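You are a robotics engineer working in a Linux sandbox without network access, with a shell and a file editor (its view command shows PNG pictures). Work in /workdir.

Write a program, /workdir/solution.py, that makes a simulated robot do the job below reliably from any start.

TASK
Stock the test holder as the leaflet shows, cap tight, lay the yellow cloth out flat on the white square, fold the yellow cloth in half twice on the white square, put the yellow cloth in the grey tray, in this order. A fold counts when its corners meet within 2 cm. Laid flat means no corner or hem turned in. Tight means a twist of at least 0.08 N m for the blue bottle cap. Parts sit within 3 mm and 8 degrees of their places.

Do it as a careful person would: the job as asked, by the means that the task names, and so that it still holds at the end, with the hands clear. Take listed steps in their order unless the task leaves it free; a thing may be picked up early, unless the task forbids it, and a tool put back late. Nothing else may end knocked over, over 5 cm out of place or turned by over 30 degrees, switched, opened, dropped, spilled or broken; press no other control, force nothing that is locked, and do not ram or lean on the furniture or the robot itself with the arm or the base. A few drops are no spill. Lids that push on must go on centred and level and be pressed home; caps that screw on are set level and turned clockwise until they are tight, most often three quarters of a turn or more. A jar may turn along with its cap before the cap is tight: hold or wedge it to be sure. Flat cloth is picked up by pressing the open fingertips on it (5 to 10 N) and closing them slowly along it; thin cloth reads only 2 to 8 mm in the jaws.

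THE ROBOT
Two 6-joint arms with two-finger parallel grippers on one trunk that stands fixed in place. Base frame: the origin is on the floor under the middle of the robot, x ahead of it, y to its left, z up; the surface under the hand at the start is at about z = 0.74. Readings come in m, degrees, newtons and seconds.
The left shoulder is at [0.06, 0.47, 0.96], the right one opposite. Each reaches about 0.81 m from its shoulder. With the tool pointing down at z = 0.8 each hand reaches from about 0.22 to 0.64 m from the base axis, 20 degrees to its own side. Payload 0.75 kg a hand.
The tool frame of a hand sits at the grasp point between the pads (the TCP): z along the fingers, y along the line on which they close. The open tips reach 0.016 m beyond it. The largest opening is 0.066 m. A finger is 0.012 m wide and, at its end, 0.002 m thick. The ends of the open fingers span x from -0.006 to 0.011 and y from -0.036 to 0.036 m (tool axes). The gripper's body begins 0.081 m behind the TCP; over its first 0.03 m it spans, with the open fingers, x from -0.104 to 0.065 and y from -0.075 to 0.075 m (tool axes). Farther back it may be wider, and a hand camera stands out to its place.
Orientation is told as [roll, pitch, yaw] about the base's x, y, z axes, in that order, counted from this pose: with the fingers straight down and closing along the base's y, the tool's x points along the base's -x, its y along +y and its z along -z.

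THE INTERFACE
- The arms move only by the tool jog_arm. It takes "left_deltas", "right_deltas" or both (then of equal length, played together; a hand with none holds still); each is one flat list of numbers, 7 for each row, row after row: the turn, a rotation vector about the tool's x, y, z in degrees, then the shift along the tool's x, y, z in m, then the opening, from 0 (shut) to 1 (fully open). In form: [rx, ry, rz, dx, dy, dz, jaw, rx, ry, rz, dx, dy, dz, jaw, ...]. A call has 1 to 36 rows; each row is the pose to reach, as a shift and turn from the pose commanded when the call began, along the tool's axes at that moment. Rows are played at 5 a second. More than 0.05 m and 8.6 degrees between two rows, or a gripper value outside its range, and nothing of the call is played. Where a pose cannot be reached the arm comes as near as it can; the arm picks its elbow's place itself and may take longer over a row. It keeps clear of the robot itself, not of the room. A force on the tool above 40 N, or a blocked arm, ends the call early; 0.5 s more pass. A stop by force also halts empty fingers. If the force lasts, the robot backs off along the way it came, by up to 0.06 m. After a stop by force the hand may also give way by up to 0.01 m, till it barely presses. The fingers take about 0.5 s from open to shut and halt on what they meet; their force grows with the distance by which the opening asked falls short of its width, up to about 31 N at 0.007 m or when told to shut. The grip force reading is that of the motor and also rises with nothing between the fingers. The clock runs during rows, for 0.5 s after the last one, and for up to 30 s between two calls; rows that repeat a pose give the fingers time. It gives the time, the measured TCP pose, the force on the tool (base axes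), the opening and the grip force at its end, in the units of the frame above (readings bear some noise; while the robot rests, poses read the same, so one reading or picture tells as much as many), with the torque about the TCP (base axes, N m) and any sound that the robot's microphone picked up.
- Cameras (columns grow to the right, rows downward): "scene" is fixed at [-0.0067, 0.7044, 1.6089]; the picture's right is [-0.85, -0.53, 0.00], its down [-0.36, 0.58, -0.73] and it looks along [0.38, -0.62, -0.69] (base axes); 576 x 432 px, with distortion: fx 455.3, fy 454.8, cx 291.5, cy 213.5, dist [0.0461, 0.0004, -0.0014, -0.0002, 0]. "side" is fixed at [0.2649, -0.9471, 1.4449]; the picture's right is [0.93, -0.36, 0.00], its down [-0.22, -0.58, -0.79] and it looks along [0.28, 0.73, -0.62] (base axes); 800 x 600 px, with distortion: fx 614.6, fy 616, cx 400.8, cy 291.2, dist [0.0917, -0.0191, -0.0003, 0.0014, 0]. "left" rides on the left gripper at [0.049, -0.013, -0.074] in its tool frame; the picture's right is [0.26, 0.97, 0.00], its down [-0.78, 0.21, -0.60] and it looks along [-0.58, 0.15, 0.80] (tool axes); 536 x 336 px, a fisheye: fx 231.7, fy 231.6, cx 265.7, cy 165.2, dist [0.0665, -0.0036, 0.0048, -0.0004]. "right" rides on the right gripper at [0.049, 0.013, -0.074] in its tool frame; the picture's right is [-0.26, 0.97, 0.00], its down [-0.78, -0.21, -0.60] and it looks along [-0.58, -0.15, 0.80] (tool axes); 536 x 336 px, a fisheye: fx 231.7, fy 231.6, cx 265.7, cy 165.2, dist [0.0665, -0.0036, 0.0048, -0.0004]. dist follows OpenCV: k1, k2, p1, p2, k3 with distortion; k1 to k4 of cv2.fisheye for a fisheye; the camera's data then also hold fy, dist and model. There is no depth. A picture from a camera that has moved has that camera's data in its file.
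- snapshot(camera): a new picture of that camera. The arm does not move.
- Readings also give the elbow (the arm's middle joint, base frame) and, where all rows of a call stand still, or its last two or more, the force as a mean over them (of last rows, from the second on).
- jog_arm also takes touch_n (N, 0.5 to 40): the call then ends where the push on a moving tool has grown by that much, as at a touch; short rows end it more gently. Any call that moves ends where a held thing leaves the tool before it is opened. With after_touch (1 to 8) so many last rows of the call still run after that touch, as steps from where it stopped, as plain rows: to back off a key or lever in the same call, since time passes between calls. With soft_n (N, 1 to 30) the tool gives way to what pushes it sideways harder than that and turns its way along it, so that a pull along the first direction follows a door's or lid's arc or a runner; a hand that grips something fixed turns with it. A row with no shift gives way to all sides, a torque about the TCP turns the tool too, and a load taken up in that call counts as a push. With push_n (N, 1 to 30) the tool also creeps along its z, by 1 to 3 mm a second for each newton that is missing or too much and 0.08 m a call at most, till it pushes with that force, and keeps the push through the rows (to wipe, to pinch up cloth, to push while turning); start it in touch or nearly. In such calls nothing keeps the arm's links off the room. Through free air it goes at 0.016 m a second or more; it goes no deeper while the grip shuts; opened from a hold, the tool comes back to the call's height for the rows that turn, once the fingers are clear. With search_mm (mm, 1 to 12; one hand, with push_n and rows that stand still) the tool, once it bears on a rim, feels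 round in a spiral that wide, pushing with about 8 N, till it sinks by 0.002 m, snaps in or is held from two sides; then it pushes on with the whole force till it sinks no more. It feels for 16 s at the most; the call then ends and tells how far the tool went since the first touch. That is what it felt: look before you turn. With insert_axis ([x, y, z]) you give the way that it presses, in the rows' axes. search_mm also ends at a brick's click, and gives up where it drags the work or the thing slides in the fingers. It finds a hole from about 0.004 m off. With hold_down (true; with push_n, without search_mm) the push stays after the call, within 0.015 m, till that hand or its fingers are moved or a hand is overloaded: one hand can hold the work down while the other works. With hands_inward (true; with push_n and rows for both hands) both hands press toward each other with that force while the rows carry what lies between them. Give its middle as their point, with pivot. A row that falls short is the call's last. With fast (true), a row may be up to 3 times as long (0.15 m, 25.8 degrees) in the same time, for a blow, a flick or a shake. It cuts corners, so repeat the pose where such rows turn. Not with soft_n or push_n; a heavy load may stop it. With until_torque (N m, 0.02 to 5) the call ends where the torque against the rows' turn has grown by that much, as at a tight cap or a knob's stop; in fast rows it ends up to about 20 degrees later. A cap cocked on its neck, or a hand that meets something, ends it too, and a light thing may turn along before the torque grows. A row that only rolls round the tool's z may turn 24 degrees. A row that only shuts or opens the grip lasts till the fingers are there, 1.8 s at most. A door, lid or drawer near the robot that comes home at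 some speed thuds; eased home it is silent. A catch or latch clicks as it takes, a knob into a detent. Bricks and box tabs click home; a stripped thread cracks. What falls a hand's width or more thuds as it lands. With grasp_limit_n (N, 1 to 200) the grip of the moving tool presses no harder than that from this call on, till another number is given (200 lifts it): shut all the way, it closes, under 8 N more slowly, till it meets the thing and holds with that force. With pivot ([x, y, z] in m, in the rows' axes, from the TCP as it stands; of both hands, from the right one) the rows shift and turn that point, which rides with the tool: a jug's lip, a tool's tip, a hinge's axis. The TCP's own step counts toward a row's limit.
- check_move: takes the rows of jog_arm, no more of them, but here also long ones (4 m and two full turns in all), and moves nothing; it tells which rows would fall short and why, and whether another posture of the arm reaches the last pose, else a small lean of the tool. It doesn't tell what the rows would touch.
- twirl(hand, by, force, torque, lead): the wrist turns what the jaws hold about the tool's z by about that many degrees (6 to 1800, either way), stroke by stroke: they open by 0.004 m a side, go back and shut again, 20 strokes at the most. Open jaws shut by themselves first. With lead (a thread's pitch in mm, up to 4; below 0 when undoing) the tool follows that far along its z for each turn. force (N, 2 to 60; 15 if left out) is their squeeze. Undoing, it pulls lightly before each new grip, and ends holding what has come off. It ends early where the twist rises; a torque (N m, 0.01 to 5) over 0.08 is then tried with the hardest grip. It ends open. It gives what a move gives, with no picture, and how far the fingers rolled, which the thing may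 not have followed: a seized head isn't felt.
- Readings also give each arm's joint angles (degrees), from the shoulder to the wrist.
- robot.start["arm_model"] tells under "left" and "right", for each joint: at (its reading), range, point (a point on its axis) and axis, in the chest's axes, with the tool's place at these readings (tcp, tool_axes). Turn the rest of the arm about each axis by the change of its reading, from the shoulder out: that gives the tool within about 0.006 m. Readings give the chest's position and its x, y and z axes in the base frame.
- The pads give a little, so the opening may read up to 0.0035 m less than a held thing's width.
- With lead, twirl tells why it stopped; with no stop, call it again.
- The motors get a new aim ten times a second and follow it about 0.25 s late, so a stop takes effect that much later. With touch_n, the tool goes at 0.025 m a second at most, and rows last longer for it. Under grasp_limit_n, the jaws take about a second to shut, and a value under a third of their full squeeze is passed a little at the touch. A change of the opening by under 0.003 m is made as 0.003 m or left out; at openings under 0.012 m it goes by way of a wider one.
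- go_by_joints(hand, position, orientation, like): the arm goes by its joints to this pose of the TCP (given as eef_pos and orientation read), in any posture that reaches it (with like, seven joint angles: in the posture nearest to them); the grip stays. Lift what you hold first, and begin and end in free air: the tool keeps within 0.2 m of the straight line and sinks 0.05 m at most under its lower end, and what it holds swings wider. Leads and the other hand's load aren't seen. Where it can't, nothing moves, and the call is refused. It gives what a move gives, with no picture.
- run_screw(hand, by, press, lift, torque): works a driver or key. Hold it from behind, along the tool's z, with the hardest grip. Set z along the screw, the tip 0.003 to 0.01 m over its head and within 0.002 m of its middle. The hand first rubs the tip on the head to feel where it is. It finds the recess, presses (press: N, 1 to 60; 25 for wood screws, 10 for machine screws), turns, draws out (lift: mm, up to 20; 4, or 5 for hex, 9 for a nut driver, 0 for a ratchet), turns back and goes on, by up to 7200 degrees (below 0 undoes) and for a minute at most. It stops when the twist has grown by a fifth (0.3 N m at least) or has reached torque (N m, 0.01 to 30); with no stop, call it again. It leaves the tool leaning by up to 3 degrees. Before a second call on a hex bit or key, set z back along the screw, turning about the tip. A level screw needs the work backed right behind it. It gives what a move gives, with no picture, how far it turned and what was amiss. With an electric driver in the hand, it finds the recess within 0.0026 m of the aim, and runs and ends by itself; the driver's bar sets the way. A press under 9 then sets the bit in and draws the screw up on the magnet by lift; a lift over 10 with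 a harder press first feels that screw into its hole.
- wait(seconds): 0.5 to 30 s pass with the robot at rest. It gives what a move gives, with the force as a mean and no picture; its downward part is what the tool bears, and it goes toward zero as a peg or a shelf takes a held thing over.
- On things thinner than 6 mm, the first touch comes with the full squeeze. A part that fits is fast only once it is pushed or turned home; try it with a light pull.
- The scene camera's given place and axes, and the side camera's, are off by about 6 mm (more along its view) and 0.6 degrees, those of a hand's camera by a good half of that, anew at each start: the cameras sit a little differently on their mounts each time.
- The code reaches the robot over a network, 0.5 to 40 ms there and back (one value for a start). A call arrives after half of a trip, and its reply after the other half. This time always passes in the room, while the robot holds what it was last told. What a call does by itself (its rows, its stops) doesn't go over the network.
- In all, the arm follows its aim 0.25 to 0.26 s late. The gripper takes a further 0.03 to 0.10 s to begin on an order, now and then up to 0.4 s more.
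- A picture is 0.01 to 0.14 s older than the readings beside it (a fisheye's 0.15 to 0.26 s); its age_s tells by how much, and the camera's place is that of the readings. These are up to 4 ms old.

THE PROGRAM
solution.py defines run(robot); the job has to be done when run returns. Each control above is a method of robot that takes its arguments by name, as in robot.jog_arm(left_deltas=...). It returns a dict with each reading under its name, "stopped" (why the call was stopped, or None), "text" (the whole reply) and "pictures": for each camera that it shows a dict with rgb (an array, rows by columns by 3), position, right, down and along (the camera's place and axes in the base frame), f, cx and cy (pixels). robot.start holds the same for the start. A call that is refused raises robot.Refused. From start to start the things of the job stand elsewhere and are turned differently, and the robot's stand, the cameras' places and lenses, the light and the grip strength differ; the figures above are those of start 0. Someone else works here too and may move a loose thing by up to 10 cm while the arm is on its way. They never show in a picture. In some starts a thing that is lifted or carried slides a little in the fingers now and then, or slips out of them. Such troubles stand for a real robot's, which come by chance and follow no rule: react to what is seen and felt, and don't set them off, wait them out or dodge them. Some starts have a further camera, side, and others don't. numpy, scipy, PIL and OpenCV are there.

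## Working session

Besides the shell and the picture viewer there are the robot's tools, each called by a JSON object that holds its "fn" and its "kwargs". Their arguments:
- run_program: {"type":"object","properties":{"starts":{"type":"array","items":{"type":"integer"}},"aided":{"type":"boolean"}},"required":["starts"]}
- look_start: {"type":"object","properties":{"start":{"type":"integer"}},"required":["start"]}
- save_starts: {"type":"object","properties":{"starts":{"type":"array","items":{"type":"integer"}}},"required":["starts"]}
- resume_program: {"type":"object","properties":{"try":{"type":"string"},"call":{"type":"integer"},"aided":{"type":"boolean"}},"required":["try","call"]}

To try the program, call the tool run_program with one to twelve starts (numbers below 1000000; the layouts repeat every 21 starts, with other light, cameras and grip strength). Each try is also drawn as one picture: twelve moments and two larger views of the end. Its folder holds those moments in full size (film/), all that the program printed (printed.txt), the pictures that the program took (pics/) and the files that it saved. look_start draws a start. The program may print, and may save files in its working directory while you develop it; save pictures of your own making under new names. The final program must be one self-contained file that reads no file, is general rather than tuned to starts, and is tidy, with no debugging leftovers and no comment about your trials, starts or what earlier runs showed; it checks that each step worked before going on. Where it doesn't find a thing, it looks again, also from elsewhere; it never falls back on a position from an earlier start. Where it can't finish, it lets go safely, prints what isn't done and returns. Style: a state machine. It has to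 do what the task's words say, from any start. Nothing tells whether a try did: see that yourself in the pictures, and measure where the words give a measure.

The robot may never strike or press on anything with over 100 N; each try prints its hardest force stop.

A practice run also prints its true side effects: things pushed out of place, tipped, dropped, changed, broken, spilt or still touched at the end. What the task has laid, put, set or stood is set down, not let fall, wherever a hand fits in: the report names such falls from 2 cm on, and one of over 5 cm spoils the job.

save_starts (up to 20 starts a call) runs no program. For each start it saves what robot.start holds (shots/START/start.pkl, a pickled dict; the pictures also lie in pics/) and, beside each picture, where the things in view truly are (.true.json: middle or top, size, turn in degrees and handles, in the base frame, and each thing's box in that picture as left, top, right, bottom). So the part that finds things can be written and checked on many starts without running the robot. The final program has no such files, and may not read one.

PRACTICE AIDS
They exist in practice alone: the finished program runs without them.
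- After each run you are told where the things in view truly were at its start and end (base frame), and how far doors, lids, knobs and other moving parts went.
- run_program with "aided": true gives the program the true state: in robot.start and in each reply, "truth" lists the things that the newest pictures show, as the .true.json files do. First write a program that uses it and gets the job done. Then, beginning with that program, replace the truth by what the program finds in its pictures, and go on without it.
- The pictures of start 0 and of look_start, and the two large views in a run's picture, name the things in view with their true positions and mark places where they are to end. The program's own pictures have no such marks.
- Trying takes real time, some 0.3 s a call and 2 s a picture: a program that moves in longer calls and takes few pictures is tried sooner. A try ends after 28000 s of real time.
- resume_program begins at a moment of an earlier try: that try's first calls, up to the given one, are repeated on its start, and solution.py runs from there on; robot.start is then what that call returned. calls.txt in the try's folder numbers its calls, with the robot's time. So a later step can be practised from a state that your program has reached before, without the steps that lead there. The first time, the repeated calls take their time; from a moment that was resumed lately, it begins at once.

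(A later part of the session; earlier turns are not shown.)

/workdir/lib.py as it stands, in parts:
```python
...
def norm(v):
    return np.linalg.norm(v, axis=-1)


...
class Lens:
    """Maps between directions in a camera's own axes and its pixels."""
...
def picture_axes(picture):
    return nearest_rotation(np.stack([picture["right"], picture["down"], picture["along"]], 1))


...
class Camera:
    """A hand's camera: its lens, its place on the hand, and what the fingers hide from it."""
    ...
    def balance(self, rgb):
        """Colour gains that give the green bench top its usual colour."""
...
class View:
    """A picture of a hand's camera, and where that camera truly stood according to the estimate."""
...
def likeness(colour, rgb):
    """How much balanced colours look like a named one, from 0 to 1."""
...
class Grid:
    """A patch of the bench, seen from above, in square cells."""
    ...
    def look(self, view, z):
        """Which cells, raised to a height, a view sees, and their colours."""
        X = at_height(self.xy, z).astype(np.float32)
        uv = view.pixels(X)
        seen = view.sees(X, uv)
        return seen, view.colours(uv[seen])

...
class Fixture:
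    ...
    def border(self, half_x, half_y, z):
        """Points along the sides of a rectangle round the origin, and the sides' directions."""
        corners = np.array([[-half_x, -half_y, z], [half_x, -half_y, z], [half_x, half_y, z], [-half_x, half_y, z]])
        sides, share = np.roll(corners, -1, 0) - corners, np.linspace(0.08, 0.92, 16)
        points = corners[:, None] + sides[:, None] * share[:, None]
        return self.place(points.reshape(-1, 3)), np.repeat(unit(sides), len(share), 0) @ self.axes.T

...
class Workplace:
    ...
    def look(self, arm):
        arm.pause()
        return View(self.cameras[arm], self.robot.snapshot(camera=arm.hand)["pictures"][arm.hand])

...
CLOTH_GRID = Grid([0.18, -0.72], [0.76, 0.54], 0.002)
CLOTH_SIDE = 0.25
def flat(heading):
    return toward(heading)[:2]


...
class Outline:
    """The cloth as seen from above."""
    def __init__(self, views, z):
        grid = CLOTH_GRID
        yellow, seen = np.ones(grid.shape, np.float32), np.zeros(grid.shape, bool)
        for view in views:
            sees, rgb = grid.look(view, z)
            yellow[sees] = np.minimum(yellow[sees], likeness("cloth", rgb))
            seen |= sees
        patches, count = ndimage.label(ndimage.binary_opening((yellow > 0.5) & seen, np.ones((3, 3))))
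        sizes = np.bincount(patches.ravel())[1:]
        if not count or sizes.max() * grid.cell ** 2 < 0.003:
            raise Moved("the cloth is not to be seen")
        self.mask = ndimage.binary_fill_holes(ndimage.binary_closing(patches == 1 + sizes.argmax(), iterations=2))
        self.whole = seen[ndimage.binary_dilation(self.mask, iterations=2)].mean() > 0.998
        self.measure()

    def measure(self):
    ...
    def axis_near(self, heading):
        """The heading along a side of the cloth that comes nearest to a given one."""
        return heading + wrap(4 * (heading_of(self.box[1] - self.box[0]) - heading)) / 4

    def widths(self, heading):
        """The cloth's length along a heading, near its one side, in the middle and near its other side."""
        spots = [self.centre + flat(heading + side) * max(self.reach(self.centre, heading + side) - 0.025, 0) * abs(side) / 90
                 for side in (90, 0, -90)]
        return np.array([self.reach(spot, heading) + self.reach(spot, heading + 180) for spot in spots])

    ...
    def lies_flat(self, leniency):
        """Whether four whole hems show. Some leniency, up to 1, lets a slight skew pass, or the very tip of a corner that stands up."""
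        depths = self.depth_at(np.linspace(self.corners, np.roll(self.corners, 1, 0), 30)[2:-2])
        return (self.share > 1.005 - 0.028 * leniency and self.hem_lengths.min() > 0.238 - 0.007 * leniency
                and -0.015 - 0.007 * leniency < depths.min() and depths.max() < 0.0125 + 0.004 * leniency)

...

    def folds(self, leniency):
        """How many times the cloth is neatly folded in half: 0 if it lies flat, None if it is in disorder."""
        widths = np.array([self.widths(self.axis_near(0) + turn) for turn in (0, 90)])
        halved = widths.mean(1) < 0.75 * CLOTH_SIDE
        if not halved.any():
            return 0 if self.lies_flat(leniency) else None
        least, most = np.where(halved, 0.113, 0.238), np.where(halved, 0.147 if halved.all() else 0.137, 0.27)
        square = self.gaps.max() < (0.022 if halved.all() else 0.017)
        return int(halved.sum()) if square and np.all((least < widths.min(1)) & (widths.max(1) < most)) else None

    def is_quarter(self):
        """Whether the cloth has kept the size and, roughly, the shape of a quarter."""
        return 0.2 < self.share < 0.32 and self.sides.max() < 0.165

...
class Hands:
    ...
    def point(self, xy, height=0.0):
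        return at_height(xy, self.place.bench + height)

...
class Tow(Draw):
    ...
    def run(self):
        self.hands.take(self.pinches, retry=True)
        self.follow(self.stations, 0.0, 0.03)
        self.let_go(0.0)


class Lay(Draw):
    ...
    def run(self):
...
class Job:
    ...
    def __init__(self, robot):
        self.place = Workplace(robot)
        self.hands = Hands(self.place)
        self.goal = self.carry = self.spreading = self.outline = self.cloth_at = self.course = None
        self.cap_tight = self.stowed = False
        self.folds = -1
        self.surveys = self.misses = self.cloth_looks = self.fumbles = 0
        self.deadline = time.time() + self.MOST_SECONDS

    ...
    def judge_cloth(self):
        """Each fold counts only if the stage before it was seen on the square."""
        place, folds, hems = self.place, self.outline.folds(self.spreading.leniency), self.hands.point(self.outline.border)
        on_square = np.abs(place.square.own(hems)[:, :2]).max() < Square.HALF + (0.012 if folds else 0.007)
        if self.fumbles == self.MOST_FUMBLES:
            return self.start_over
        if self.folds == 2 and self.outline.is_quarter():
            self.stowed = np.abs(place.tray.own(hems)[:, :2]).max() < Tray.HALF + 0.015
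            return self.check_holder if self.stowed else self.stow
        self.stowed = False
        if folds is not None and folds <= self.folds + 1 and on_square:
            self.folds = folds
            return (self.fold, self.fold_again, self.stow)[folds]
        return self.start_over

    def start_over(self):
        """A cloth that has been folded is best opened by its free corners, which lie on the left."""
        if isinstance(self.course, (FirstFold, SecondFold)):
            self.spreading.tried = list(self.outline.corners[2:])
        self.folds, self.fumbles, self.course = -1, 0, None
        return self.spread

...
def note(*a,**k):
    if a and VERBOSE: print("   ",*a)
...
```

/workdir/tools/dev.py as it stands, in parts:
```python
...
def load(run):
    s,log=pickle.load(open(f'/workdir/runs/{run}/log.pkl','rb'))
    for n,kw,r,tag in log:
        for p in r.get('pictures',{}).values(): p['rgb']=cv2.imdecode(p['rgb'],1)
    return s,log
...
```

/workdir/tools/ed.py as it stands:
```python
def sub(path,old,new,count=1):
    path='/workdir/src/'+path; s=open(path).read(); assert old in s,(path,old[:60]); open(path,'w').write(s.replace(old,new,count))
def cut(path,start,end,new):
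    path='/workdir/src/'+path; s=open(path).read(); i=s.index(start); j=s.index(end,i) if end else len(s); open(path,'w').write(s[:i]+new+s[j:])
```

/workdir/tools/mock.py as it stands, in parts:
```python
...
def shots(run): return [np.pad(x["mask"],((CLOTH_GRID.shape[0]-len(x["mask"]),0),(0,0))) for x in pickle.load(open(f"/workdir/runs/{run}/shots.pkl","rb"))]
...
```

View /workdir/view/q.png

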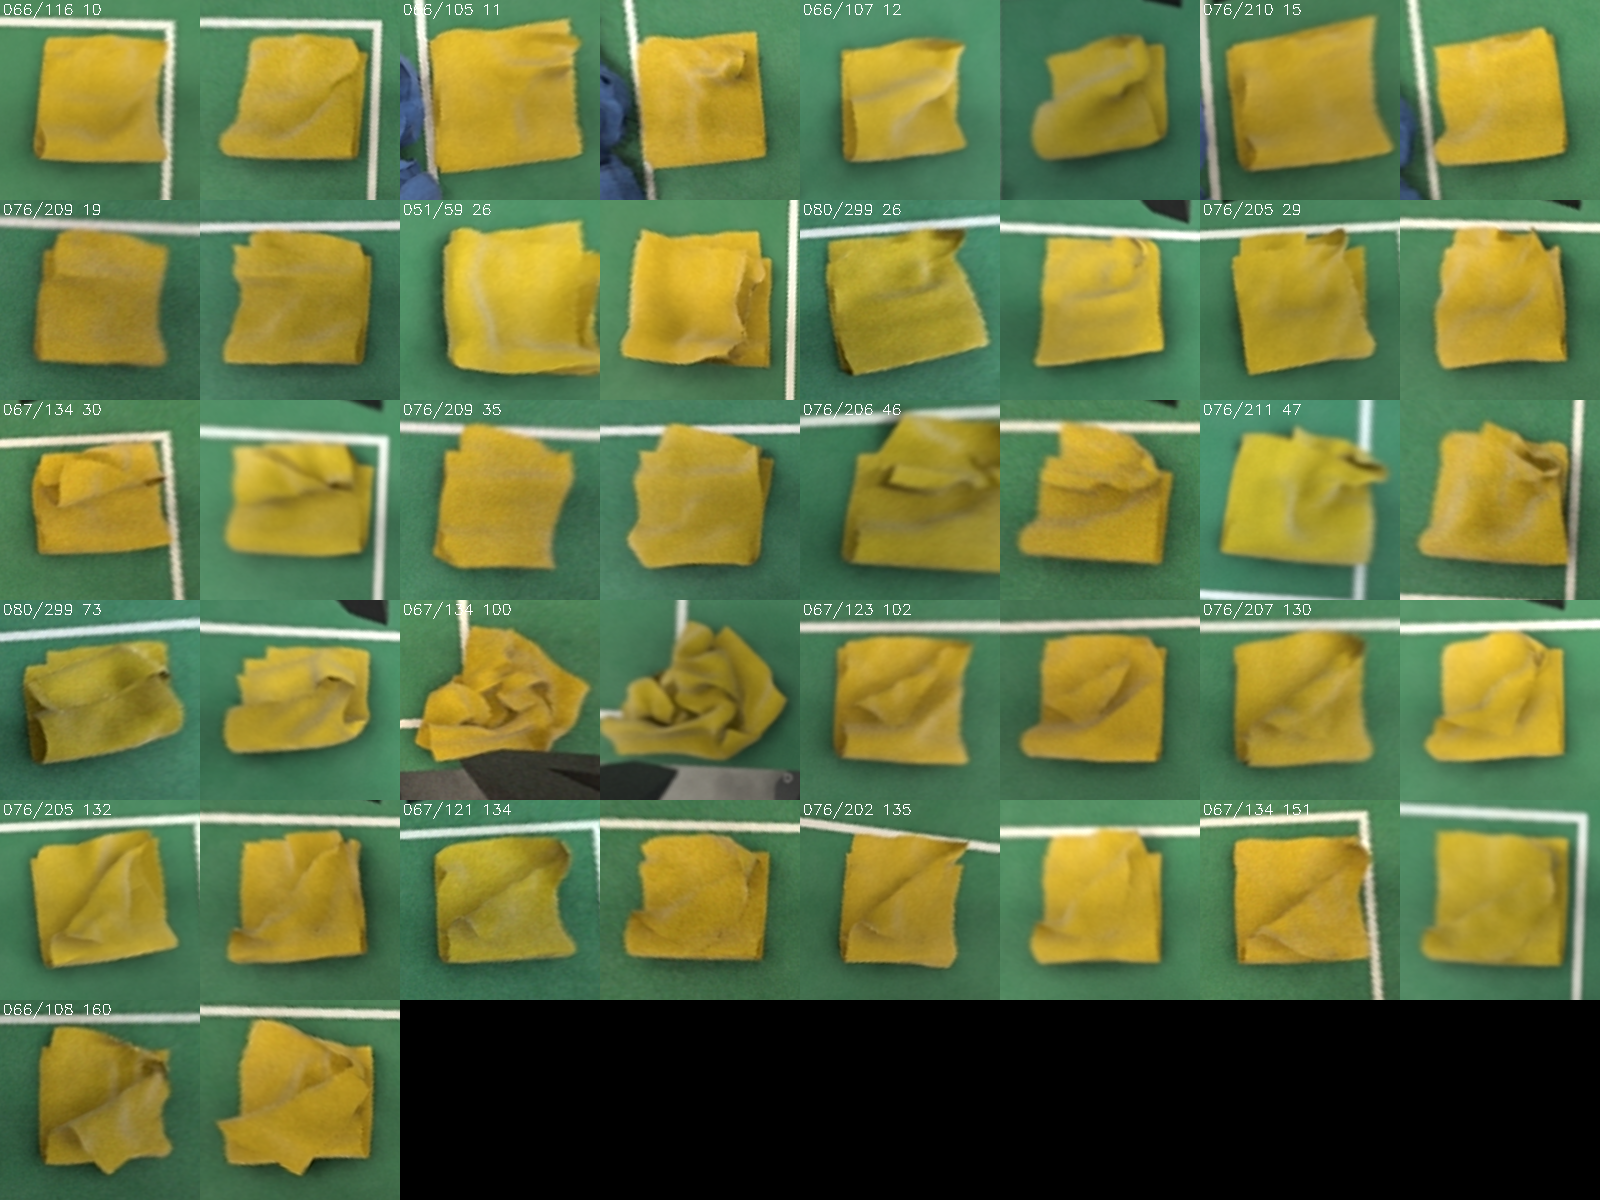

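```bash
cd /workdir && cat > /tmp/qe.py <<'E'
import sys; sys.path.insert(0,'/workdir')
import pickle,glob,numpy as np,cv2
from lib import *
np.set_printoptions(precision=1,suppress=True,linewidth=220)
R=pickle.load(open('/tmp/qd.pkl','rb'))
F=sorted([r for r in R if r['kind']=='fold' and len(r['ims'])==4],key=lambda r:r['d'])
def crease(im,sig,er,fr):
    f=im.astype(float); m=(f[...,0]>1.6*f[...,2])&(f[...,0]>f[...,1])&(f[...,0]>50)
    m=ndimage.binary_fill_holes(ndimage.binary_opening(m,iterations=2)); 
    if m.sum()<5000: return np.nan
    dist=ndimage.distance_transform_edt(np.pad(m,1))[1:-1,1:-1]
    cols=np.nonzero(m)[1]; zone=(dist>er)&(np.arange(200)[None]<cols.mean()+fr)
    L=np.log(f[...,0]+f[...,1]+10)
    a,b,c=[ndimage.gaussian_filter(L,sig,order=o) for o in ((2,0),(1,1),(0,2))]
    e=((a+c)/2+np.hypot((a-c)/2,b))*sig**2*100
    return np.percentile(e[zone],98.5)
for r in F:
    s=[x for x in pickle.load(open(f"runs/{r['run']}/shots.pkl",'rb')) if x['call']==r['call']][0]
    O=Outline.__new__(Outline); O.mask=s['mask']
    try:
        O.measure(); a=O.axis_near(0); k=np.argmax(O.box@flat(a+45))
        # true notch: convexity defect near the open corner
        hull=cv2.convexHull(O.border.astype(np.float32)); near=O.border[norm(O.border-O.box[k])<0.045]
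        df=max([cv2.pointPolygonTest(hull,tuple(map(float,p)),True) for p in near]+[0])
        g=f"f={O.folds(0)} gap {O.gaps[k]*1e3:4.0f} def {df*1e3:4.1f} w {O.widths(a)*1e3} {O.widths(a+90)*1e3}"
    except Exception as e: g=str(e)[:30]
    print(r['run'][:3],r['run'][9:],f"{r['d']:4.0f}",g,*[np.sort([crease(im,*p) for im in r['ims']]) for p in ((2,13,0),(2.5,13,10))])
E
timeout 100 python3 /tmp/qe.py
```

```text
066 116   10 f=2 gap   18 def  3.2 w [129. 131. 129.] [133. 125. 123.] [1.  1.2 1.2 1.3] [1.1 1.4 1.4 1.5]
066 105   11 f=2 gap   10 def  1.9 w [135. 131. 129.] [133. 127. 129.] [0.6 0.6 1.1 1.1] [0.6 0.7 1.5 1.6]
066 107   12 f=2 gap   13 def  4.1 w [119. 123. 123.] [135. 129. 129.] [1.  1.1 1.4 6.9] [1.8 2.2 2.4 3.8]
076 210   15 f=2 gap   12 def  3.4 w [125. 129. 131.] [137. 127. 125.] [0.7 0.8 2.4 4.4] [0.7 0.8 2.4 5.1]
076 209   19 f=2 gap   21 def  3.3 w [139. 139. 133.] [135. 133. 127.] [1.6 1.7 1.8 2.2] [1.9 2.  2.1 2.8]
051 59   26 f=2 gap    6 def  2.9 w [137. 133. 124.] [131. 133. 133.] [0.8 0.9 0.9 1.1] [1.  1.1 1.4 1.6]
080 299   26 f=2 gap    8 def  2.5 w [139. 130. 125.] [131. 129. 121.] [1.3 1.4 1.5 1.9] [1.8 2.2 2.2 2.6]
076 205   29 f=None gap   17 def  3.1 w [144. 139. 127.] [132. 132. 121.] [1. 1. 1. 1.] [1.  1.1 1.2 1.3]
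067 134   30 f=None gap   14 def  2.7 w [109. 113. 115.] [137. 131. 131.] [3.8 4.7 6.5 7.2] [5.  6.4 7.  7.9]
076 209   35 f=None gap   19 def  5.3 w [150. 141. 128.] [128. 132. 126.] [1.  1.  1.1 1.1] [1.1 1.1 1.1 1.2]
076 206   46 f=None gap   28 def  6.1 w [132. 130. 121.] [140. 124. 101.] [ 4.7  5.1 10.1 10.5] [ 5.9  6.2 12.1 13.1]
076 211   47 f=2 gap   20 def  2.6 w [129. 137. 125.] [145. 132. 127.] [0.8 1.  1.1 1.3] [1.3 1.3 1.5 1.5]
080 299   73 f=None gap   17 def  6.2 w [105. 109. 102.] [138. 134. 133.] [ 2.3  2.4  6.4 14.1] [ 2.9  3.2  6.3 15.4]
067 134  100 f=None gap   18 def  6.9 w [158. 148. 102.] [ 86. 117. 130.] [10.7 12.1 18.2 19.5] [12.7 14.3 20.5 21.8]
067 123  102 f=2 gap   15 def  1.8 w [127. 134. 131.] [137. 127. 131.] [2.3 2.5 4.2 5.5] [3.8 4.1 4.9 6.5]
076 207  130 f=2 gap   17 def  3.8 w [130. 137. 125.] [139. 127. 129.] [2.1 2.5 3.5 3.7] [2.5 3.3 4.2 5.1]
076 205  132 f=2 gap   18 def  2.1 w [129. 128. 132.] [132. 128. 125.] [2.1 2.2 4.6 6. ] [3.  3.4 5.7 6.4]
067 121  134 f=2 gap   16 def  1.8 w [127. 129. 119.] [135. 127. 133.] [2.3 2.4 3.8 5. ] [2.4 2.6 4.2 5.7]
076 202  135 f=None gap   14 def  4.2 w [133. 137. 137.] [133. 125. 125.] [1.7 1.8 4.7 6.5] [2.1 2.2 5.8 7.3]
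067 134  151 f=2 gap    7 def  2.0 w [131. 131. 131.] [137. 127. 135.] [1.  1.  4.  4.8] [1.1 1.2 4.8 5.6]
066 108  160 f=None gap   13 def  2.5 w [147. 133. 115.] [133. 128. 128.] [1.5 1.7 4.7 6.3] [2.2 2.5 5.2 7.1]
```

```bash
cd /workdir && cat > /tmp/qf.py <<'E'
import sys; sys.path.insert(0,'/workdir')
import pickle,glob,numpy as np,cv2
from lib import *
from multiprocessing import Pool
np.set_printoptions(precision=0,suppress=True,linewidth=220)
def one(run):
    try: shots=pickle.load(open(f'{run}/shots.pkl','rb'))
    except Exception: return []
    out=[]
    for s in shots:
        if not(0.45<s['area']<0.62 and s['true'] and 'mask' in s): continue
        O=Outline.__new__(Outline); O.mask=s['mask']; O.measure(); a=O.axis_near(0)
        w,l=O.widths(a+90),O.widths(a)
        if not(l.min()>.225 and w.max()<.15 and w.min()>.1): continue
        C=np.array(s['true']['own_corners']); d=sorted(norm(C[i]-C[j]) for i in range(4) for j in range(i))
        box=O.box[[np.argmax(O.box@flat(a+t)) for t in (45,135,225,315)]]; gaps=norm(box[:,None]-O.border).min(1)
        out.append((d[1]*1e3,f"{run[5:8]} {run[14:]:>4} {d[0]*1e3:3.0f} {d[1]*1e3:3.0f} f={O.folds(0)} across {w*1e3} along {l*1e3} gaps {gaps*1e3} sides {np.sort(O.sides)*1e3} sh {O.share:.3f}"))
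    return out
with Pool(12) as p: R=sum(p.map(one,sorted(glob.glob('runs/05[0-9]*')+glob.glob('runs/06*')+glob.glob('runs/07[0-6]*')+glob.glob('runs/080*'))),[])
for d,l in sorted(R): print(l)
E
timeout 100 python3 /tmp/qf.py; sed -n 1,16p src/e_scene.py; grep -n "^def sample" -A12 src/*.py; grep -n "^def likeness" -A14 src/*.py; cat tools/ed.py
```

```text
067  124   2   4 f=1 across [127. 129. 131.] along [264. 261. 261.] gaps [6. 9. 3. 4.] sides [134. 264.] sh 0.533
076  210   2   5 f=1 across [127. 125. 130.] along [265. 263. 263.] gaps [ 8. 10.  7.  4.] sides [131. 265.] sh 0.522
066  107   5   5 f=1 across [129. 129. 125.] along [267. 263. 259.] gaps [8. 7. 6. 8.] sides [132. 267.] sh 0.532
054   38   5   6 f=1 across [127. 123. 129.] along [263. 260. 261.] gaps [0. 5. 3. 2.] sides [131. 264.] sh 0.518
067  124   3   6 f=1 across [120. 125. 127.] along [255. 251. 247.] gaps [4. 8. 9. 4.] sides [130. 256.] sh 0.497
067  124   3   6 f=1 across [120. 125. 128.] along [255. 249. 247.] gaps [4. 8. 9. 3.] sides [130. 256.] sh 0.498
067  124   3   6 f=1 across [120. 125. 129.] along [255. 249. 247.] gaps [4. 8. 9. 4.] sides [130. 256.] sh 0.498
067  124   3   6 f=1 across [121. 125. 127.] along [255. 249. 247.] gaps [ 3.  8. 10.  4.] sides [130. 256.] sh 0.497
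067  124   3   6 f=1 across [121. 125. 127.] along [255. 249. 247.] gaps [ 4.  8. 10.  4.] sides [130. 256.] sh 0.497
067  124   3   6 f=1 across [121. 125. 127.] along [255. 249. 247.] gaps [ 4. 10.  9.  4.] sides [130. 257.] sh 0.497
067  124   3   6 f=1 across [121. 125. 127.] along [255. 249. 247.] gaps [3. 8. 9. 4.] sides [130. 256.] sh 0.498
067  124   3   6 f=1 across [121. 125. 127.] along [255. 249. 247.] gaps [3. 8. 9. 4.] sides [130. 256.] sh 0.498
067  124   3   6 f=1 across [121. 125. 127.] along [255. 249. 247.] gaps [3. 8. 9. 4.] sides [130. 256.] sh 0.498
067  124   3   6 f=1 across [121. 125. 127.] along [255. 251. 247.] gaps [3. 8. 9. 3.] sides [130. 256.] sh 0.498
067  124   3   6 f=1 across [121. 125. 127.] along [255. 251. 247.] gaps [3. 8. 9. 3.] sides [130. 256.] sh 0.498
067  124   3   6 f=1 across [121. 125. 127.] along [255. 251. 247.] gaps [4. 8. 9. 4.] sides [130. 256.] sh 0.498
067  124   3   6 f=1 across [121. 125. 129.] along [255. 249. 247.] gaps [4. 8. 9. 4.] sides [130. 256.] sh 0.497
067  124   3   6 f=1 across [121. 125. 129.] along [255. 249. 247.] gaps [4. 8. 9. 4.] sides [130. 256.] sh 0.498
067  124   3   6 f=1 across [121. 125. 129.] along [255. 249. 247.] gaps [4. 8. 9. 4.] sides [130. 256.] sh 0.498
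067  124   3   6 f=1 across [121. 125. 129.] along [255. 249. 247.] gaps [4. 8. 9. 6.] sides [130. 258.] sh 0.498
067  124   3   6 f=1 across [121. 125. 129.] along [255. 251. 247.] gaps [4. 8. 9. 4.] sides [130. 256.] sh 0.498
067  124   3   6 f=1 across [121. 125. 130.] along [255. 249. 247.] gaps [4. 8. 9. 4.] sides [130. 256.] sh 0.498
067  124   3   6 f=1 across [121. 125. 131.] along [255. 251. 247.] gaps [4. 8. 9. 4.] sides [130. 256.] sh 0.499
067  124   3   6 f=1 across [121. 126. 127.] along [255. 249. 247.] gaps [ 5. 11.  9.  4.] sides [131. 257.] sh 0.498
067  124   3   6 f=1 across [121. 126. 128.] along [255. 249. 247.] gaps [ 6. 11.  9.  4.] sides [131. 257.] sh 0.498
067  124   3   6 f=1 across [121. 126. 128.] along [255. 249. 248.] gaps [ 4. 11.  9.  3.] sides [131. 257.] sh 0.498
067  124   3   6 f=1 across [121. 126. 128.] along [255. 249. 248.] gaps [ 4. 11.  9.  4.] sides [131. 257.] sh 0.498
067  124   3   6 f=1 across [121. 127. 129.] along [255. 249. 247.] gaps [ 4. 10.  9.  4.] sides [131. 257.] sh 0.499
067  124   3   6 f=1 across [122. 125. 129.] along [255. 249. 247.] gaps [ 3.  8. 10.  4.] sides [130. 256.] sh 0.499
067  124   3   6 f=1 across [122. 125. 129.] along [255. 249. 247.] gaps [ 4.  8. 10.  4.] sides [130. 256.] sh 0.498
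067  124   3   6 f=1 across [122. 125. 129.] along [255. 249. 247.] gaps [3. 8. 9. 4.] sides [130. 256.] sh 0.498
067  124   3   6 f=1 across [122. 126. 130.] along [255. 249. 247.] gaps [ 4.  8. 10.  4.] sides [130. 256.] sh 0.497
067  124   3   6 f=1 across [122. 126. 130.] along [255. 249. 247.] gaps [4. 7. 9. 4.] sides [130. 256.] sh 0.498
076  206   5   7 f=None across [122. 120. 125.] along [245. 257. 257.] gaps [17. 13.  2.  3.] sides [128. 258.] sh 0.485
055   38   7   8 f=1 across [129. 127. 127.] along [267. 261. 263.] gaps [2. 6. 4. 6.] sides [130. 266.] sh 0.525
056   38   7   8 f=1 across [130. 127. 127.] along [268. 262. 264.] gaps [2. 6. 4. 6.] sides [130. 266.] sh 0.527
057   38   7   8 f=1 across [130. 127. 127.] along [268. 262. 264.] gaps [2. 6. 4. 7.] sides [130. 266.] sh 0.526
058   38   7   8 f=1 across [129. 127. 127.] along [267. 261. 263.] gaps [2. 6. 4. 7.] sides [130. 266.] sh 0.525
059   38   7   8 f=1 across [128. 127. 126.] along [268. 262. 264.] gaps [2. 6. 4. 6.] sides [130. 266.] sh 0.524
060   38   7   8 f=1 across [130. 127. 127.] along [268. 262. 264.] gaps [2. 4. 4. 7.] sides [130. 266.] sh 0.526
061   38   7   8 f=1 across [131. 127. 127.] along [265. 261. 263.] gaps [2. 4. 6. 7.] sides [130. 266.] sh 0.526
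062   38   7   8 f=1 across [129. 127. 127.] along [265. 261. 263.] gaps [2. 4. 4. 7.] sides [130. 266.] sh 0.525
063   38   7   8 f=1 across [130. 127. 127.] along [265. 261. 263.] gaps [2. 6. 4. 7.] sides [130. 266.] sh 0.524
064   38   7   8 f=1 across [131. 127. 127.] along [267. 261. 263.] gaps [3. 6. 4. 9.] sides [130. 268.] sh 0.527
066  114   2   8 f=1 across [127. 130. 117.] along [264. 259. 259.] gaps [9. 7. 4. 5.] sides [131. 263.] sh 0.516
066  108   2   8 f=1 across [125. 127. 127.] along [261. 261. 261.] gaps [7. 4. 4. 6.] sides [130. 262.] sh 0.523
066  108   6   8 f=1 across [130. 127. 125.] along [268. 261. 261.] gaps [6. 5. 6. 6.] sides [131. 267.] sh 0.529
066  116   5   8 f=1 across [129. 127. 123.] along [265. 263. 261.] gaps [7. 3. 2. 5.] sides [128. 265.] sh 0.519
076  200   5   9 f=1 across [125. 127. 127.] along [263. 259. 257.] gaps [7. 4. 2. 3.] sides [129. 263.] sh 0.517
076  208   4   9 f=1 across [127. 131. 129.] along [263. 263. 261.] gaps [7. 8. 3. 4.] sides [134. 264.] sh 0.539
067  123   9   9 f=1 across [125. 120. 122.] along [262. 259. 261.] gaps [11.  5.  3.  6.] sides [128. 262.] sh 0.498
067  123   9   9 f=1 across [128. 123. 125.] along [263. 261. 265.] gaps [10.  6.  2.  7.] sides [131. 264.] sh 0.516
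076  205   9  10 f=1 across [123. 126. 129.] along [263. 261. 261.] gaps [6. 8. 6. 3.] sides [131. 263.] sh 0.521
066  105   4  10 f=1 across [129. 125. 129.] along [263. 261. 259.] gaps [6. 6. 5. 7.] sides [129. 265.] sh 0.519
076  205   8  10 f=1 across [127. 129. 127.] along [263. 259. 263.] gaps [8. 8. 3. 4.] sides [131. 263.] sh 0.524
067  134   8  10 f=1 across [124. 128. 128.] along [265. 261. 261.] gaps [6. 4. 6. 6.] sides [130. 264.] sh 0.523
076  206   8  11 f=1 across [125. 119. 125.] along [251. 261. 261.] gaps [8. 4. 3. 4.] sides [126. 260.] sh 0.494
076  204  11  11 f=1 across [119. 121. 125.] along [264. 261. 261.] gaps [8. 7. 8. 6.] sides [127. 265.] sh 0.502
076  209  10  12 f=1 across [127. 125. 127.] along [261. 261. 259.] gaps [9. 7. 4. 5.] sides [133. 262.] sh 0.518
067  121   7  12 f=1 across [127. 125. 127.] along [267. 257. 257.] gaps [8. 6. 4. 8.] sides [131. 266.] sh 0.520
076  203   8  13 f=1 across [117. 121. 123.] along [262. 259. 259.] gaps [11.  6. 10.  3.] sides [128. 264.] sh 0.497
076  202   9  13 f=1 across [125. 121. 123.] along [265. 262. 265.] gaps [11.  5.  2.  8.] sides [128. 266.] sh 0.506
067  118   6  14 f=1 across [125. 123. 121.] along [261. 259. 255.] gaps [11.  9.  5.  4.] sides [130. 262.] sh 0.501
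067  118   6  14 f=1 across [125. 123. 121.] along [261. 259. 255.] gaps [13.  9.  5.  4.] sides [130. 262.] sh 0.500
067  118   6  14 f=1 across [125. 123. 123.] along [261. 259. 255.] gaps [11.  9.  5.  4.] sides [130. 262.] sh 0.502
067  118   6  14 f=1 across [125. 123. 123.] along [261. 259. 255.] gaps [11.  9.  5.  4.] sides [130. 262.] sh 0.503
067  118   6  14 f=1 across [125. 123. 123.] along [261. 259. 255.] gaps [11.  9.  5.  4.] sides [130. 262.] sh 0.503
067  118   6  14 f=1 across [125. 123. 123.] along [261. 259. 255.] gaps [13.  9.  5.  4.] sides [130. 262.] sh 0.502
067  118   6  14 f=1 across [125. 123. 123.] along [261. 259. 255.] gaps [13.  9.  5.  4.] sides [130. 262.] sh 0.503
067  118   6  14 f=1 across [125. 123. 123.] along [261. 259. 257.] gaps [11.  9.  5.  4.] sides [130. 262.] sh 0.503
067  118   6  14 f=1 across [125. 123. 123.] along [261. 259. 257.] gaps [11.  9.  5.  4.] sides [130. 262.] sh 0.504
067  118   6  14 f=1 across [125. 123. 123.] along [261. 259. 257.] gaps [13.  9.  5.  4.] sides [130. 262.] sh 0.503
067  118   6  14 f=1 across [125. 123. 123.] along [261. 259. 257.] gaps [13.  9.  5.  4.] sides [130. 262.] sh 0.503
067  118   6  14 f=1 across [125. 123. 123.] along [261. 259. 257.] gaps [13.  9.  5.  4.] sides [130. 262.] sh 0.504
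067  118   6  14 f=1 across [125. 123. 123.] along [261. 259. 257.] gaps [13.  9.  5.  4.] sides [130. 262.] sh 0.504
067  118   6  14 f=1 across [125. 123. 124.] along [261. 259. 256.] gaps [13.  9.  5.  4.] sides [130. 262.] sh 0.503
067  118   6  14 f=1 across [125. 123. 124.] along [261. 259. 257.] gaps [11.  9.  5.  4.] sides [130. 262.] sh 0.503
067  118   6  14 f=1 across [125. 123. 124.] along [261. 259. 257.] gaps [11.  9.  5.  4.] sides [130. 262.] sh 0.504
067  118   6  14 f=1 across [125. 123. 124.] along [261. 260. 257.] gaps [11.  9.  5.  4.] sides [130. 262.] sh 0.503
067  118   6  14 f=1 across [125. 124. 123.] along [261. 259. 255.] gaps [11.  9.  5.  4.] sides [130. 262.] sh 0.504
067  118   6  14 f=1 across [125. 124. 123.] along [261. 259. 255.] gaps [13.  9.  5.  4.] sides [130. 262.] sh 0.502
067  118   6  14 f=1 across [125. 124. 123.] along [261. 259. 257.] gaps [11.  9.  5.  4.] sides [130. 262.] sh 0.505
067  118   6  14 f=1 across [125. 124. 123.] along [261. 259. 257.] gaps [13.  9.  5.  4.] sides [130. 262.] sh 0.502
067  118   6  14 f=1 across [125. 124. 123.] along [261. 259. 257.] gaps [13.  9.  5.  4.] sides [130. 262.] sh 0.503
067  118   6  14 f=1 across [125. 124. 123.] along [261. 259. 257.] gaps [13.  9.  5.  4.] sides [130. 262.] sh 0.503
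067  118   6  14 f=1 across [125. 124. 123.] along [261. 259. 257.] gaps [14.  9.  5.  5.] sides [130. 264.] sh 0.504
067  118   6  14 f=1 across [125. 124. 123.] along [262. 259. 257.] gaps [13.  9.  5.  4.] sides [130. 262.] sh 0.503
067  118   6  14 f=1 across [126. 123. 121.] along [261. 259. 257.] gaps [11.  9.  5.  4.] sides [130. 262.] sh 0.502
067  118   6  14 f=1 across [126. 123. 123.] along [261. 259. 255.] gaps [11.  9.  5.  4.] sides [130. 262.] sh 0.503
067  118   6  14 f=1 across [126. 123. 123.] along [261. 259. 257.] gaps [11.  9.  5.  4.] sides [130. 262.] sh 0.502
067  118   6  14 f=1 across [126. 123. 123.] along [261. 259. 257.] gaps [11.  9.  5.  4.] sides [130. 262.] sh 0.503
067  118   6  14 f=1 across [126. 123. 123.] along [261. 259. 257.] gaps [13.  9.  5.  4.] sides [130. 262.] sh 0.502
067  118   6  14 f=1 across [126. 123. 123.] along [262. 259. 255.] gaps [11.  9.  5.  4.] sides [130. 262.] sh 0.502
067  118   6  14 f=1 across [130. 128. 126.] along [263. 262. 257.] gaps [12.  6.  4.  5.] sides [130. 264.] sh 0.521
080  302  15  16 f=1 across [124. 127. 129.] along [260. 257. 259.] gaps [12. 12.  6.  9.] sides [131. 264.] sh 0.512
067  127   8  17 f=1 across [123. 127. 121.] along [263. 260. 261.] gaps [10.  8. 13.  6.] sides [132. 263.] sh 0.521
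067  127   8  17 f=1 across [123. 127. 121.] along [263. 261. 259.] gaps [ 9.  7. 13.  5.] sides [132. 263.] sh 0.519
067  127   8  17 f=1 across [123. 127. 121.] along [263. 261. 261.] gaps [ 9.  7. 13.  6.] sides [132. 263.] sh 0.519
067  127   8  17 f=1 across [123. 128. 121.] along [263. 261. 261.] gaps [ 9.  7. 13.  6.] sides [132. 263.] sh 0.519
067  127   8  17 f=1 across [123. 129. 121.] along [263. 259. 259.] gaps [ 9.  7. 13.  6.] sides [132. 263.] sh 0.520
067  127   8  17 f=1 across [123. 129. 121.] along [263. 259. 261.] gaps [ 9.  7. 12.  5.] sides [132. 263.] sh 0.520
067  127   8  17 f=1 across [123. 129. 121.] along [263. 259. 261.] gaps [ 9.  7. 13.  5.] sides [132. 263.] sh 0.519
067  127   8  17 f=1 across [123. 129. 121.] along [263. 259. 261.] gaps [ 9.  7. 13.  5.] sides [132. 263.] sh 0.520
067  127   8  17 f=1 across [123. 129. 121.] along [263. 259. 261.] gaps [10.  7. 13.  6.] sides [132. 263.] sh 0.520
067  127   8  17 f=1 across [123. 129. 121.] along [263. 260. 261.] gaps [ 9.  7. 13.  5.] sides [132. 263.] sh 0.520
067  127   8  17 f=1 across [123. 129. 121.] along [263. 260. 261.] gaps [ 9.  7. 13.  6.] sides [132. 263.] sh 0.520
067  127   8  17 f=1 across [123. 129. 121.] along [263. 261. 261.] gaps [ 9.  8. 11.  6.] sides [132. 263.] sh 0.521
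067  127   8  17 f=1 across [123. 130. 121.] along [263. 260. 261.] gaps [ 9.  7. 13.  6.] sides [132. 263.] sh 0.521
067  127   8  17 f=1 across [123. 131. 121.] along [263. 259. 261.] gaps [ 9.  7. 12.  6.] sides [132. 264.] sh 0.520
067  127   8  17 f=1 across [124. 131. 121.] along [263. 260. 261.] gaps [ 9.  8. 13.  6.] sides [132. 263.] sh 0.520
067  127   8  17 f=1 across [128. 131. 119.] along [265. 263. 261.] gaps [12.  6.  9.  6.] sides [131. 265.] sh 0.526
080  303   9  17 f=None across [125. 121. 115.] along [267. 265. 259.] gaps [15.  3.  6. 18.] sides [128. 268.] sh 0.504
080  300  12  17 f=1 across [126. 126. 128.] along [259. 257. 255.] gaps [7. 3. 3. 4.] sides [128. 258.] sh 0.514
076  207   9  18 f=1 across [127. 125. 125.] along [265. 263. 263.] gaps [7. 4. 3. 7.] sides [130. 264.] sh 0.522
067  122  11  18 f=1 across [131. 125. 126.] along [261. 261. 259.] gaps [10.  5.  5.  4.] sides [130. 264.] sh 0.517
080  304  10  18 f=None across [129. 123. 121.] along [266. 269. 265.] gaps [17.  7.  3. 11.] sides [132. 271.] sh 0.521
076  207   8  19 f=1 across [129. 123. 121.] along [267. 263. 259.] gaps [13.  6.  7.  8.] sides [130. 267.] sh 0.516
066  112  21  21 f=None across [123. 132. 119.] along [277. 271. 262.] gaps [10. 21. 16. 16.] sides [133. 277.] sh 0.530
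080  300   5  22 f=1 across [125. 121. 127.] along [265. 265. 263.] gaps [11.  7.  3.  7.] sides [130. 266.] sh 0.512
067  134   2  22 f=1 across [127. 131. 129.] along [261. 263. 261.] gaps [12.  5.  3.  5.] sides [131. 266.] sh 0.526
076  211  16  23 f=1 across [116. 122. 126.] along [256. 264. 254.] gaps [12. 13.  7. 14.] sides [130. 265.] sh 0.485
076  204  17  23 f=None across [115. 124. 115.] along [271. 266. 263.] gaps [ 6. 22. 14. 15.] sides [124. 271.] sh 0.489
067  122  24  25 f=1 across [123. 119. 125.] along [255. 247. 239.] gaps [11. 13. 13.  7.] sides [130. 256.] sh 0.469
080  299   8  26 f=1 across [125. 125. 131.] along [265. 265. 263.] gaps [ 9. 11.  5.  2.] sides [133. 267.] sh 0.523
066  114  16  29 f=None across [117. 117. 109.] along [264. 264. 259.] gaps [17. 16.  9. 11.] sides [123. 271.] sh 0.471
076  203  25  29 f=None across [121. 128. 123.] along [278. 269. 261.] gaps [15. 19. 18. 12.] sides [131. 278.] sh 0.519
080  300  18  29 f=None across [127. 126. 133.] along [269. 270. 261.] gaps [16.  9.  7.  8.] sides [136. 272.] sh 0.528
080  299  14  29 f=1 across [130. 126. 132.] along [264. 267. 263.] gaps [12. 10.  5.  5.] sides [134. 269.] sh 0.530
080  303  15  31 f=None across [128. 129. 135.] along [262. 271. 267.] gaps [18. 13.  6.  4.] sides [137. 272.] sh 0.542
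076  203  10  31 f=1 across [136. 126. 129.] along [260. 257. 256.] gaps [ 9.  7.  6. 13.] sides [136. 263.] sh 0.521
076  200  23  31 f=None across [117. 125. 125.] along [276. 263. 255.] gaps [18.  7. 14. 11.] sides [129. 274.] sh 0.507
080  298  18  35 f=None across [115. 128. 130.] along [259. 270. 262.] gaps [15. 11. 11. 13.] sides [132. 273.] sh 0.528
080  302  19  37 f=1 across [124. 128. 129.] along [260. 269. 267.] gaps [17. 10.  6. 12.] sides [134. 273.] sh 0.535
076  203  27  37 f=None across [115. 123. 126.] along [266. 261. 249.] gaps [18.  8. 18.  6.] sides [132. 267.] sh 0.495
076  203  12  41 f=None across [143. 125. 125.] along [254. 253. 248.] gaps [12.  8. 18. 18.] sides [144. 261.] sh 0.501
080  302  24  41 f=None across [129. 125. 128.] along [259. 269. 265.] gaps [19. 11.  8. 16.] sides [134. 276.] sh 0.533
076  207  33  41 f=None across [118. 121. 114.] along [280. 272. 245.] gaps [21. 17. 27. 13.] sides [127. 282.] sh 0.500
080  305  50  53 f=None across [118. 121. 112.] along [245. 276. 259.] gaps [31. 33. 26. 14.] sides [140. 284.] sh 0.527


# ---------------------------------------------------------------- finding things on the bench

class Grid:
    """A patch of the bench, seen from above, in square cells."""

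    def __init__(self, low, high, cell):
        self.low, self.cell = np.array(low[:2], float), cell
        self.xy = np.stack(np.meshgrid(*(np.arange(low[k], high[k], cell) for k in (0, 1))), -1)
        self.shape = self.xy.shape[:2]

    def read(self, values, X):
        return sample(values.astype(np.float32), (np.asarray(X)[..., :2] - self.low) / self.cell)

    def look(self, view, z):
src/a_geometry.py:133:def sample(image, uv):
src/a_geometry.py-134-    """Bilinear values of an image at pixel positions of any shape."""
src/a_geometry.py-135-    flat = np.nan_to_num(np.asarray(uv, np.float32).reshape(-1, 2), nan=-9.0)
src/a_geometry.py-136-    count = len(flat)
src/a_geometry.py-137-    grid = np.resize(flat, (count // 1000 + 1, 1000, 2)) if count else np.zeros((1, 1, 2), np.float32)
src/a_geometry.py-138-    values = cv2.remap(image, grid, None, cv2.INTER_LINEAR, borderMode=cv2.BORDER_CONSTANT, borderValue=0)
src/a_geometry.py-139-    return values.reshape((-1,) + image.shape[2:])[:count].reshape(np.shape(uv)[:-1] + image.shape[2:])
src/a_geometry.py-140-
src/a_geometry.py-141-
src/a_geometry.py-142-class Lens:
src/a_geometry.py-143-    """Maps between directions in a camera's own axes and its pixels."""
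src/a_geometry.py-144-
src/a_geometry.py-145-    def __init__(self, picture):
src/d_shapes.py:5:def likeness(colour, rgb):
src/d_shapes.py-6-    """How much balanced colours look like a named one, from 0 to 1."""
src/d_shapes.py-7-    red, green, blue = np.moveaxis(np.log(rgb + 8), -1, 0)
src/d_shapes.py-8-    r, b, light = red - green, blue - green, green - np.log(136.0)
src/d_shapes.py-9-    neutral = lambda: ramp(r, -0.42, -0.25) * ramp(r, 0.4, 0.25) * ramp(b, -0.42, -0.28) * ramp(b, 0.35, 0.2)
src/d_shapes.py-10-    return {
src/d_shapes.py-11-        "bench": lambda: ramp(r, -0.22, -0.36) * ramp(b, 0.0, -0.12) * ramp(b, -0.62, -0.48) * ramp(light, -1.2, -0.9),
src/d_shapes.py-12-        "green": lambda: ramp(r, -0.5, -0.75) * ramp(b, -0.2, -0.4),
src/d_shapes.py-13-        "yellow": lambda: ramp(r, -0.45, -0.25) * ramp(r, 0.5, 0.35) * ramp(b - r, -0.1, -0.3),
src/d_shapes.py-14-        "cloth": lambda: ramp(r, -0.3, -0.1) * ramp(r, 0.65, 0.5) * ramp(b - r, -0.15, -0.35),
src/d_shapes.py-15-        "orange": lambda: ramp(r, 0.2, 0.4),
src/d_shapes.py-16-        "blue": lambda: ramp(b, 0.1, 0.3) * ramp(r, -0.1, -0.3),
src/d_shapes.py-17-        "white": lambda: neutral() * ramp(light, -0.9, -0.5),
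src/d_shapes.py-18-        "black": lambda: ramp(r, -0.4, -0.25) * ramp(b, 0.35, 0.2) * ramp(light, -0.6, -0.9),
src/d_shapes.py-19-        "glass": lambda: ramp(b, -0.2, -0.08) * ramp(b, 0.35, 0.2) * ramp(light, -0.7, -0.4),
def sub(path,old,new,count=1):
    path='/workdir/src/'+path; s=open(path).read(); assert old in s,(path,old[:60]); open(path,'w').write(s.replace(old,new,count))
def cut(path,start,end,new):
    path='/workdir/src/'+path; s=open(path).read(); i=s.index(start); j=s.index(end,i) if end else len(s); open(path,'w').write(s[:i]+new+s[j:])
```

```bash
cd /workdir && cp -r src /tmp/src_081 && python3 - <<'E'
import sys; sys.path.insert(0,'tools')
from ed import *
F='i_cloth.py'
sub(F,"""        grid = CLOTH_GRID
        yellow, seen =""","""        self.views, self.z, grid = views, z, CLOTH_GRID
        yellow, seen =""")
cut(F,"    def folds(self, leniency):","    def is_quarter",'''    def folds(self, leniency, tolerance=0.0):
        """How many times the cloth is neatly folded in half: 0 if it lies flat, None if it is in disorder."""
        widths = np.array([self.widths(self.axis_near(0) + turn) for turn in (0, 90)])
        halved = widths.mean(1) < 0.75 * CLOTH_SIDE
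        if not halved.any():
            return 0 if self.lies_flat(leniency) else None
        least, most = np.where(halved, 0.113, 0.243), np.where(halved, 0.1415 if halved.all() else 0.134, 0.269)
        if max((least - widths.min(1)).max(), (widths.max(1) - most).max()) > tolerance:
            return None
        if halved.all():
            return 2 if self.gaps.max() < 0.022 and np.ptp(widths[0]) < 0.0115 + tolerance and self.crease() < 0.029 + 3 * tolerance else None
        return 1 if self.gaps.max() < 0.0145 + tolerance and self.sides.max() < 0.269 + tolerance else None

    def crease(self):
        """How dark a crease two views agree on in the left half of the folded cloth, where a stray corner would lie."""
        grid, darkness = Grid(self.centre - 0.11, self.centre + 0.11, 0.001), [0.0, 0.0]
        for view in self.views:
            rgb = np.zeros(grid.shape + (3,), np.float32)
            seen, colours = grid.look(view, self.z + 0.005)
            rgb[seen] = colours
            cloth = ndimage.binary_fill_holes(ndimage.binary_opening(likeness("cloth", rgb) > 0.5, iterations=2))
            inner = ndimage.binary_erosion(cloth) & (ndimage.distance_transform_edt(cloth) > 13)
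            if inner.sum() > 4000:
                light = np.log(rgb[..., 0] + rgb[..., 1] + 10)
                xx, xy, yy = (4 * ndimage.gaussian_filter(light, 2.0, order) for order in ((2, 0), (1, 1), (0, 2)))
                left_half = inner & (grid.xy[..., 1] > grid.xy[cloth, 1].mean())
                darkness.append(np.percentile(((xx + yy) / 2 + np.hypot((xx - yy) / 2, xy))[left_half], 98.5))
        note("crease", np.round(darkness, 3))
        return sorted(darkness)[-2]

''')
sub(F,"inner = ndimage.binary_erosion(cloth) & (ndimage.distance_transform_edt(cloth) > 13)","inner = ndimage.distance_transform_edt(cloth) > 13")
J='j_job.py'
sub(J,"self.surveys = self.misses = self.cloth_looks = self.fumbles = 0","self.surveys = self.misses = self.cloth_looks = self.fumbles = self.refolds = 0")
sub(J,'''        """Each fold counts only if the stage before it was seen on the square."""
        place, folds, hems = self.place, self.outline.folds(self.spreading.leniency), self.hands.point(self.outline.border)
''','''        """Each fold counts only if the stage before it was seen on the square. The tests leave a margin at first,
        which shrinks with each fold that is undone."""
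        place, hems = self.place, self.hands.point(self.outline.border)
        folds = self.outline.folds(self.spreading.leniency, 0.0005 * min(self.refolds, 8))
''')
sub(J,'''            self.spreading.tried = list(self.outline.corners[2:])
''','''            self.spreading.tried = list(self.outline.corners[2:])
            self.refolds += 1
''')
E
python3 tools/build.py && cat > /tmp/qg.py <<'E'
import sys; sys.path.insert(0,'/workdir')
import pickle,glob,numpy as np,cv2
from lib import *
from multiprocessing import Pool
class V:
    def __init__(s,p,c):
        p=dict(p); s.rgb=cv2.imdecode(p['rgb'],1); p['rgb']=s.rgb; s.lens=Lens(p); s.R=picture_axes(p); s.t=np.array(p['position'])
        s.gains=np.ones(3); s.BENCH=Camera.BENCH; s.gains=Camera.balance(s,s.rgb)
        g=Grid(c-.14,c+.14,.002); seen,rgb=g.look(s,.745); m=likeness('cloth',rgb)>.5; s.t[:2]-=g.xy[seen][m].mean(0)-c
    pixels=View.pixels; colours=View.colours
    def sees(s,X,uv): return (uv>2).all(-1)&(uv<[533,333]).all(-1)
def one(r):
    run='runs/'+r['run']; s=[x for x in pickle.load(open(f"{run}/shots.pkl",'rb')) if x['call']==r['call']][0]
    start,log=pickle.load(open(f'{run}/log.pkl','rb'))
    pics=[list(l[2]['pictures'].values())[0] for l in log[s['call']-14:s['call']] if l[0]=='snapshot' and l[3]=='inspect_cloth'][-4:]
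    O=Outline.__new__(Outline); O.mask=s['mask']; O.measure(); O.z=.745; O.views=[V(p,O.centre) for p in pics]
    return r['run'],round(r['d']),round(O.crease(),3),O.folds(0),O.folds(0,.002),O.folds(0,.004)
R=pickle.load(open('/tmp/qd.pkl','rb'))
with Pool(12) as p:
    for o in p.map(one,sorted([r for r in R if r['kind']=='fold' and len(r['ims'])==4],key=lambda r:r['d'])): print(*o)
E
timeout 100 python3 /tmp/qg.py; timeout 100 python3 /tmp/qf.py | awk '{k=$1" "$2" "$4; if(k!=p) print $1,$2,$3,$4,$5; p=k}' | paste - - - -
```

```text
066_start116 10 0.011 2 2 2
066_start105 11 0.009 2 2 2
066_start107 12 0.015 2 2 2
076_start210 15 0.029 None 2 2
076_start209 19 0.017 2 2 2
051_start59 26 0.008 None 2 2
080_start299 26 0.013 None None 2
076_start205 29 0.011 None None None
067_start134 30 0.059 None None None
076_start209 35 0.009 None None None
076_start206 46 0.082 None None None
076_start211 47 0.009 None None 2
080_start299 73 0.113 None None None
067_start134 100 0.161 None None None
067_start123 102 0.038 None None 2
076_start207 130 0.033 None 2 2
076_start205 132 0.041 None None 2
067_start121 134 0.034 None 2 2
076_start202 135 0.043 None None None
067_start134 151 0.036 None None 2
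066_start108 160 0.041 None None None
067 124 2 4 f=1	076 210 2 5 f=1	066 107 5 5 f=1	054 38 5 6 f=1
067 124 3 6 f=1	076 206 5 7 f=None	055 38 7 8 f=1	056 38 7 8 f=1
057 38 7 8 f=1	058 38 7 8 f=1	059 38 7 8 f=1	060 38 7 8 f=1
061 38 7 8 f=1	062 38 7 8 f=1	063 38 7 8 f=1	064 38 7 8 f=1
066 114 2 8 f=1	066 108 2 8 f=1	066 116 5 8 f=1	076 200 5 9 f=1
076 208 4 9 f=1	067 123 9 9 f=1	076 205 9 10 f=1	066 105 4 10 f=1
076 205 8 10 f=1	067 134 8 10 f=1	076 206 8 11 f=1	076 204 11 11 f=1
076 209 10 12 f=1	067 121 7 12 f=1	076 203 8 13 f=1	076 202 9 13 f=1
067 118 6 14 f=1	080 302 15 16 f=1	067 127 8 17 f=1	080 303 9 17 f=None
080 300 12 17 f=1	076 207 9 18 f=1	067 122 11 18 f=1	080 304 10 18 f=None
076 207 8 19 f=1	066 112 21 21 f=None	080 300 5 22 f=1	067 134 2 22 f=1
076 211 16 23 f=1	076 204 17 23 f=None	067 122 24 25 f=None	080 299 8 26 f=1
066 114 16 29 f=None	076 203 25 29 f=None	080 300 18 29 f=None	080 299 14 29 f=1
080 303 15 31 f=None	076 203 10 31 f=None	076 200 23 31 f=None	080 298 18 35 f=None
080 302 19 37 f=None	076 203 27 37 f=None	076 203 12 41 f=None	080 302 24 41 f=None
076 207 33 41 f=None	080 305 50 53 f=None		
```

```bash
cd /workdir && for e in 16 19; do sed -i -E "s/distance_transform_edt\(cloth\) > [0-9]+/distance_transform_edt(cloth) > $e/; s/if inner.sum\(\) > 4000/if inner.sum() > 3000/" src/i_cloth.py; python3 tools/build.py; echo e $e; timeout 100 python3 /tmp/qg.py | awk '{printf "%s:%s  ", $2,$3}'; echo; done
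```

```text
e 16
10:0.011  11:0.009  12:0.013  15:0.012  19:0.016  26:0.008  26:0.013  29:0.008  30:0.061  35:0.009  46:0.087  47:0.009  73:0.038  100:0.171  102:0.038  130:0.033  132:0.042  134:0.034  135:0.044  151:0.036  160:0.042  
e 19
10:0.011  11:0.009  12:0.013  15:0.006  19:0.016  26:0.009  26:0.014  29:0.009  30:0.061  35:0.009  46:0.089  47:0.01  73:0.032  100:0.18  102:0.039  130:0.032  132:0.042  134:0.035  135:0.046  151:0.035  160:0.042  
```

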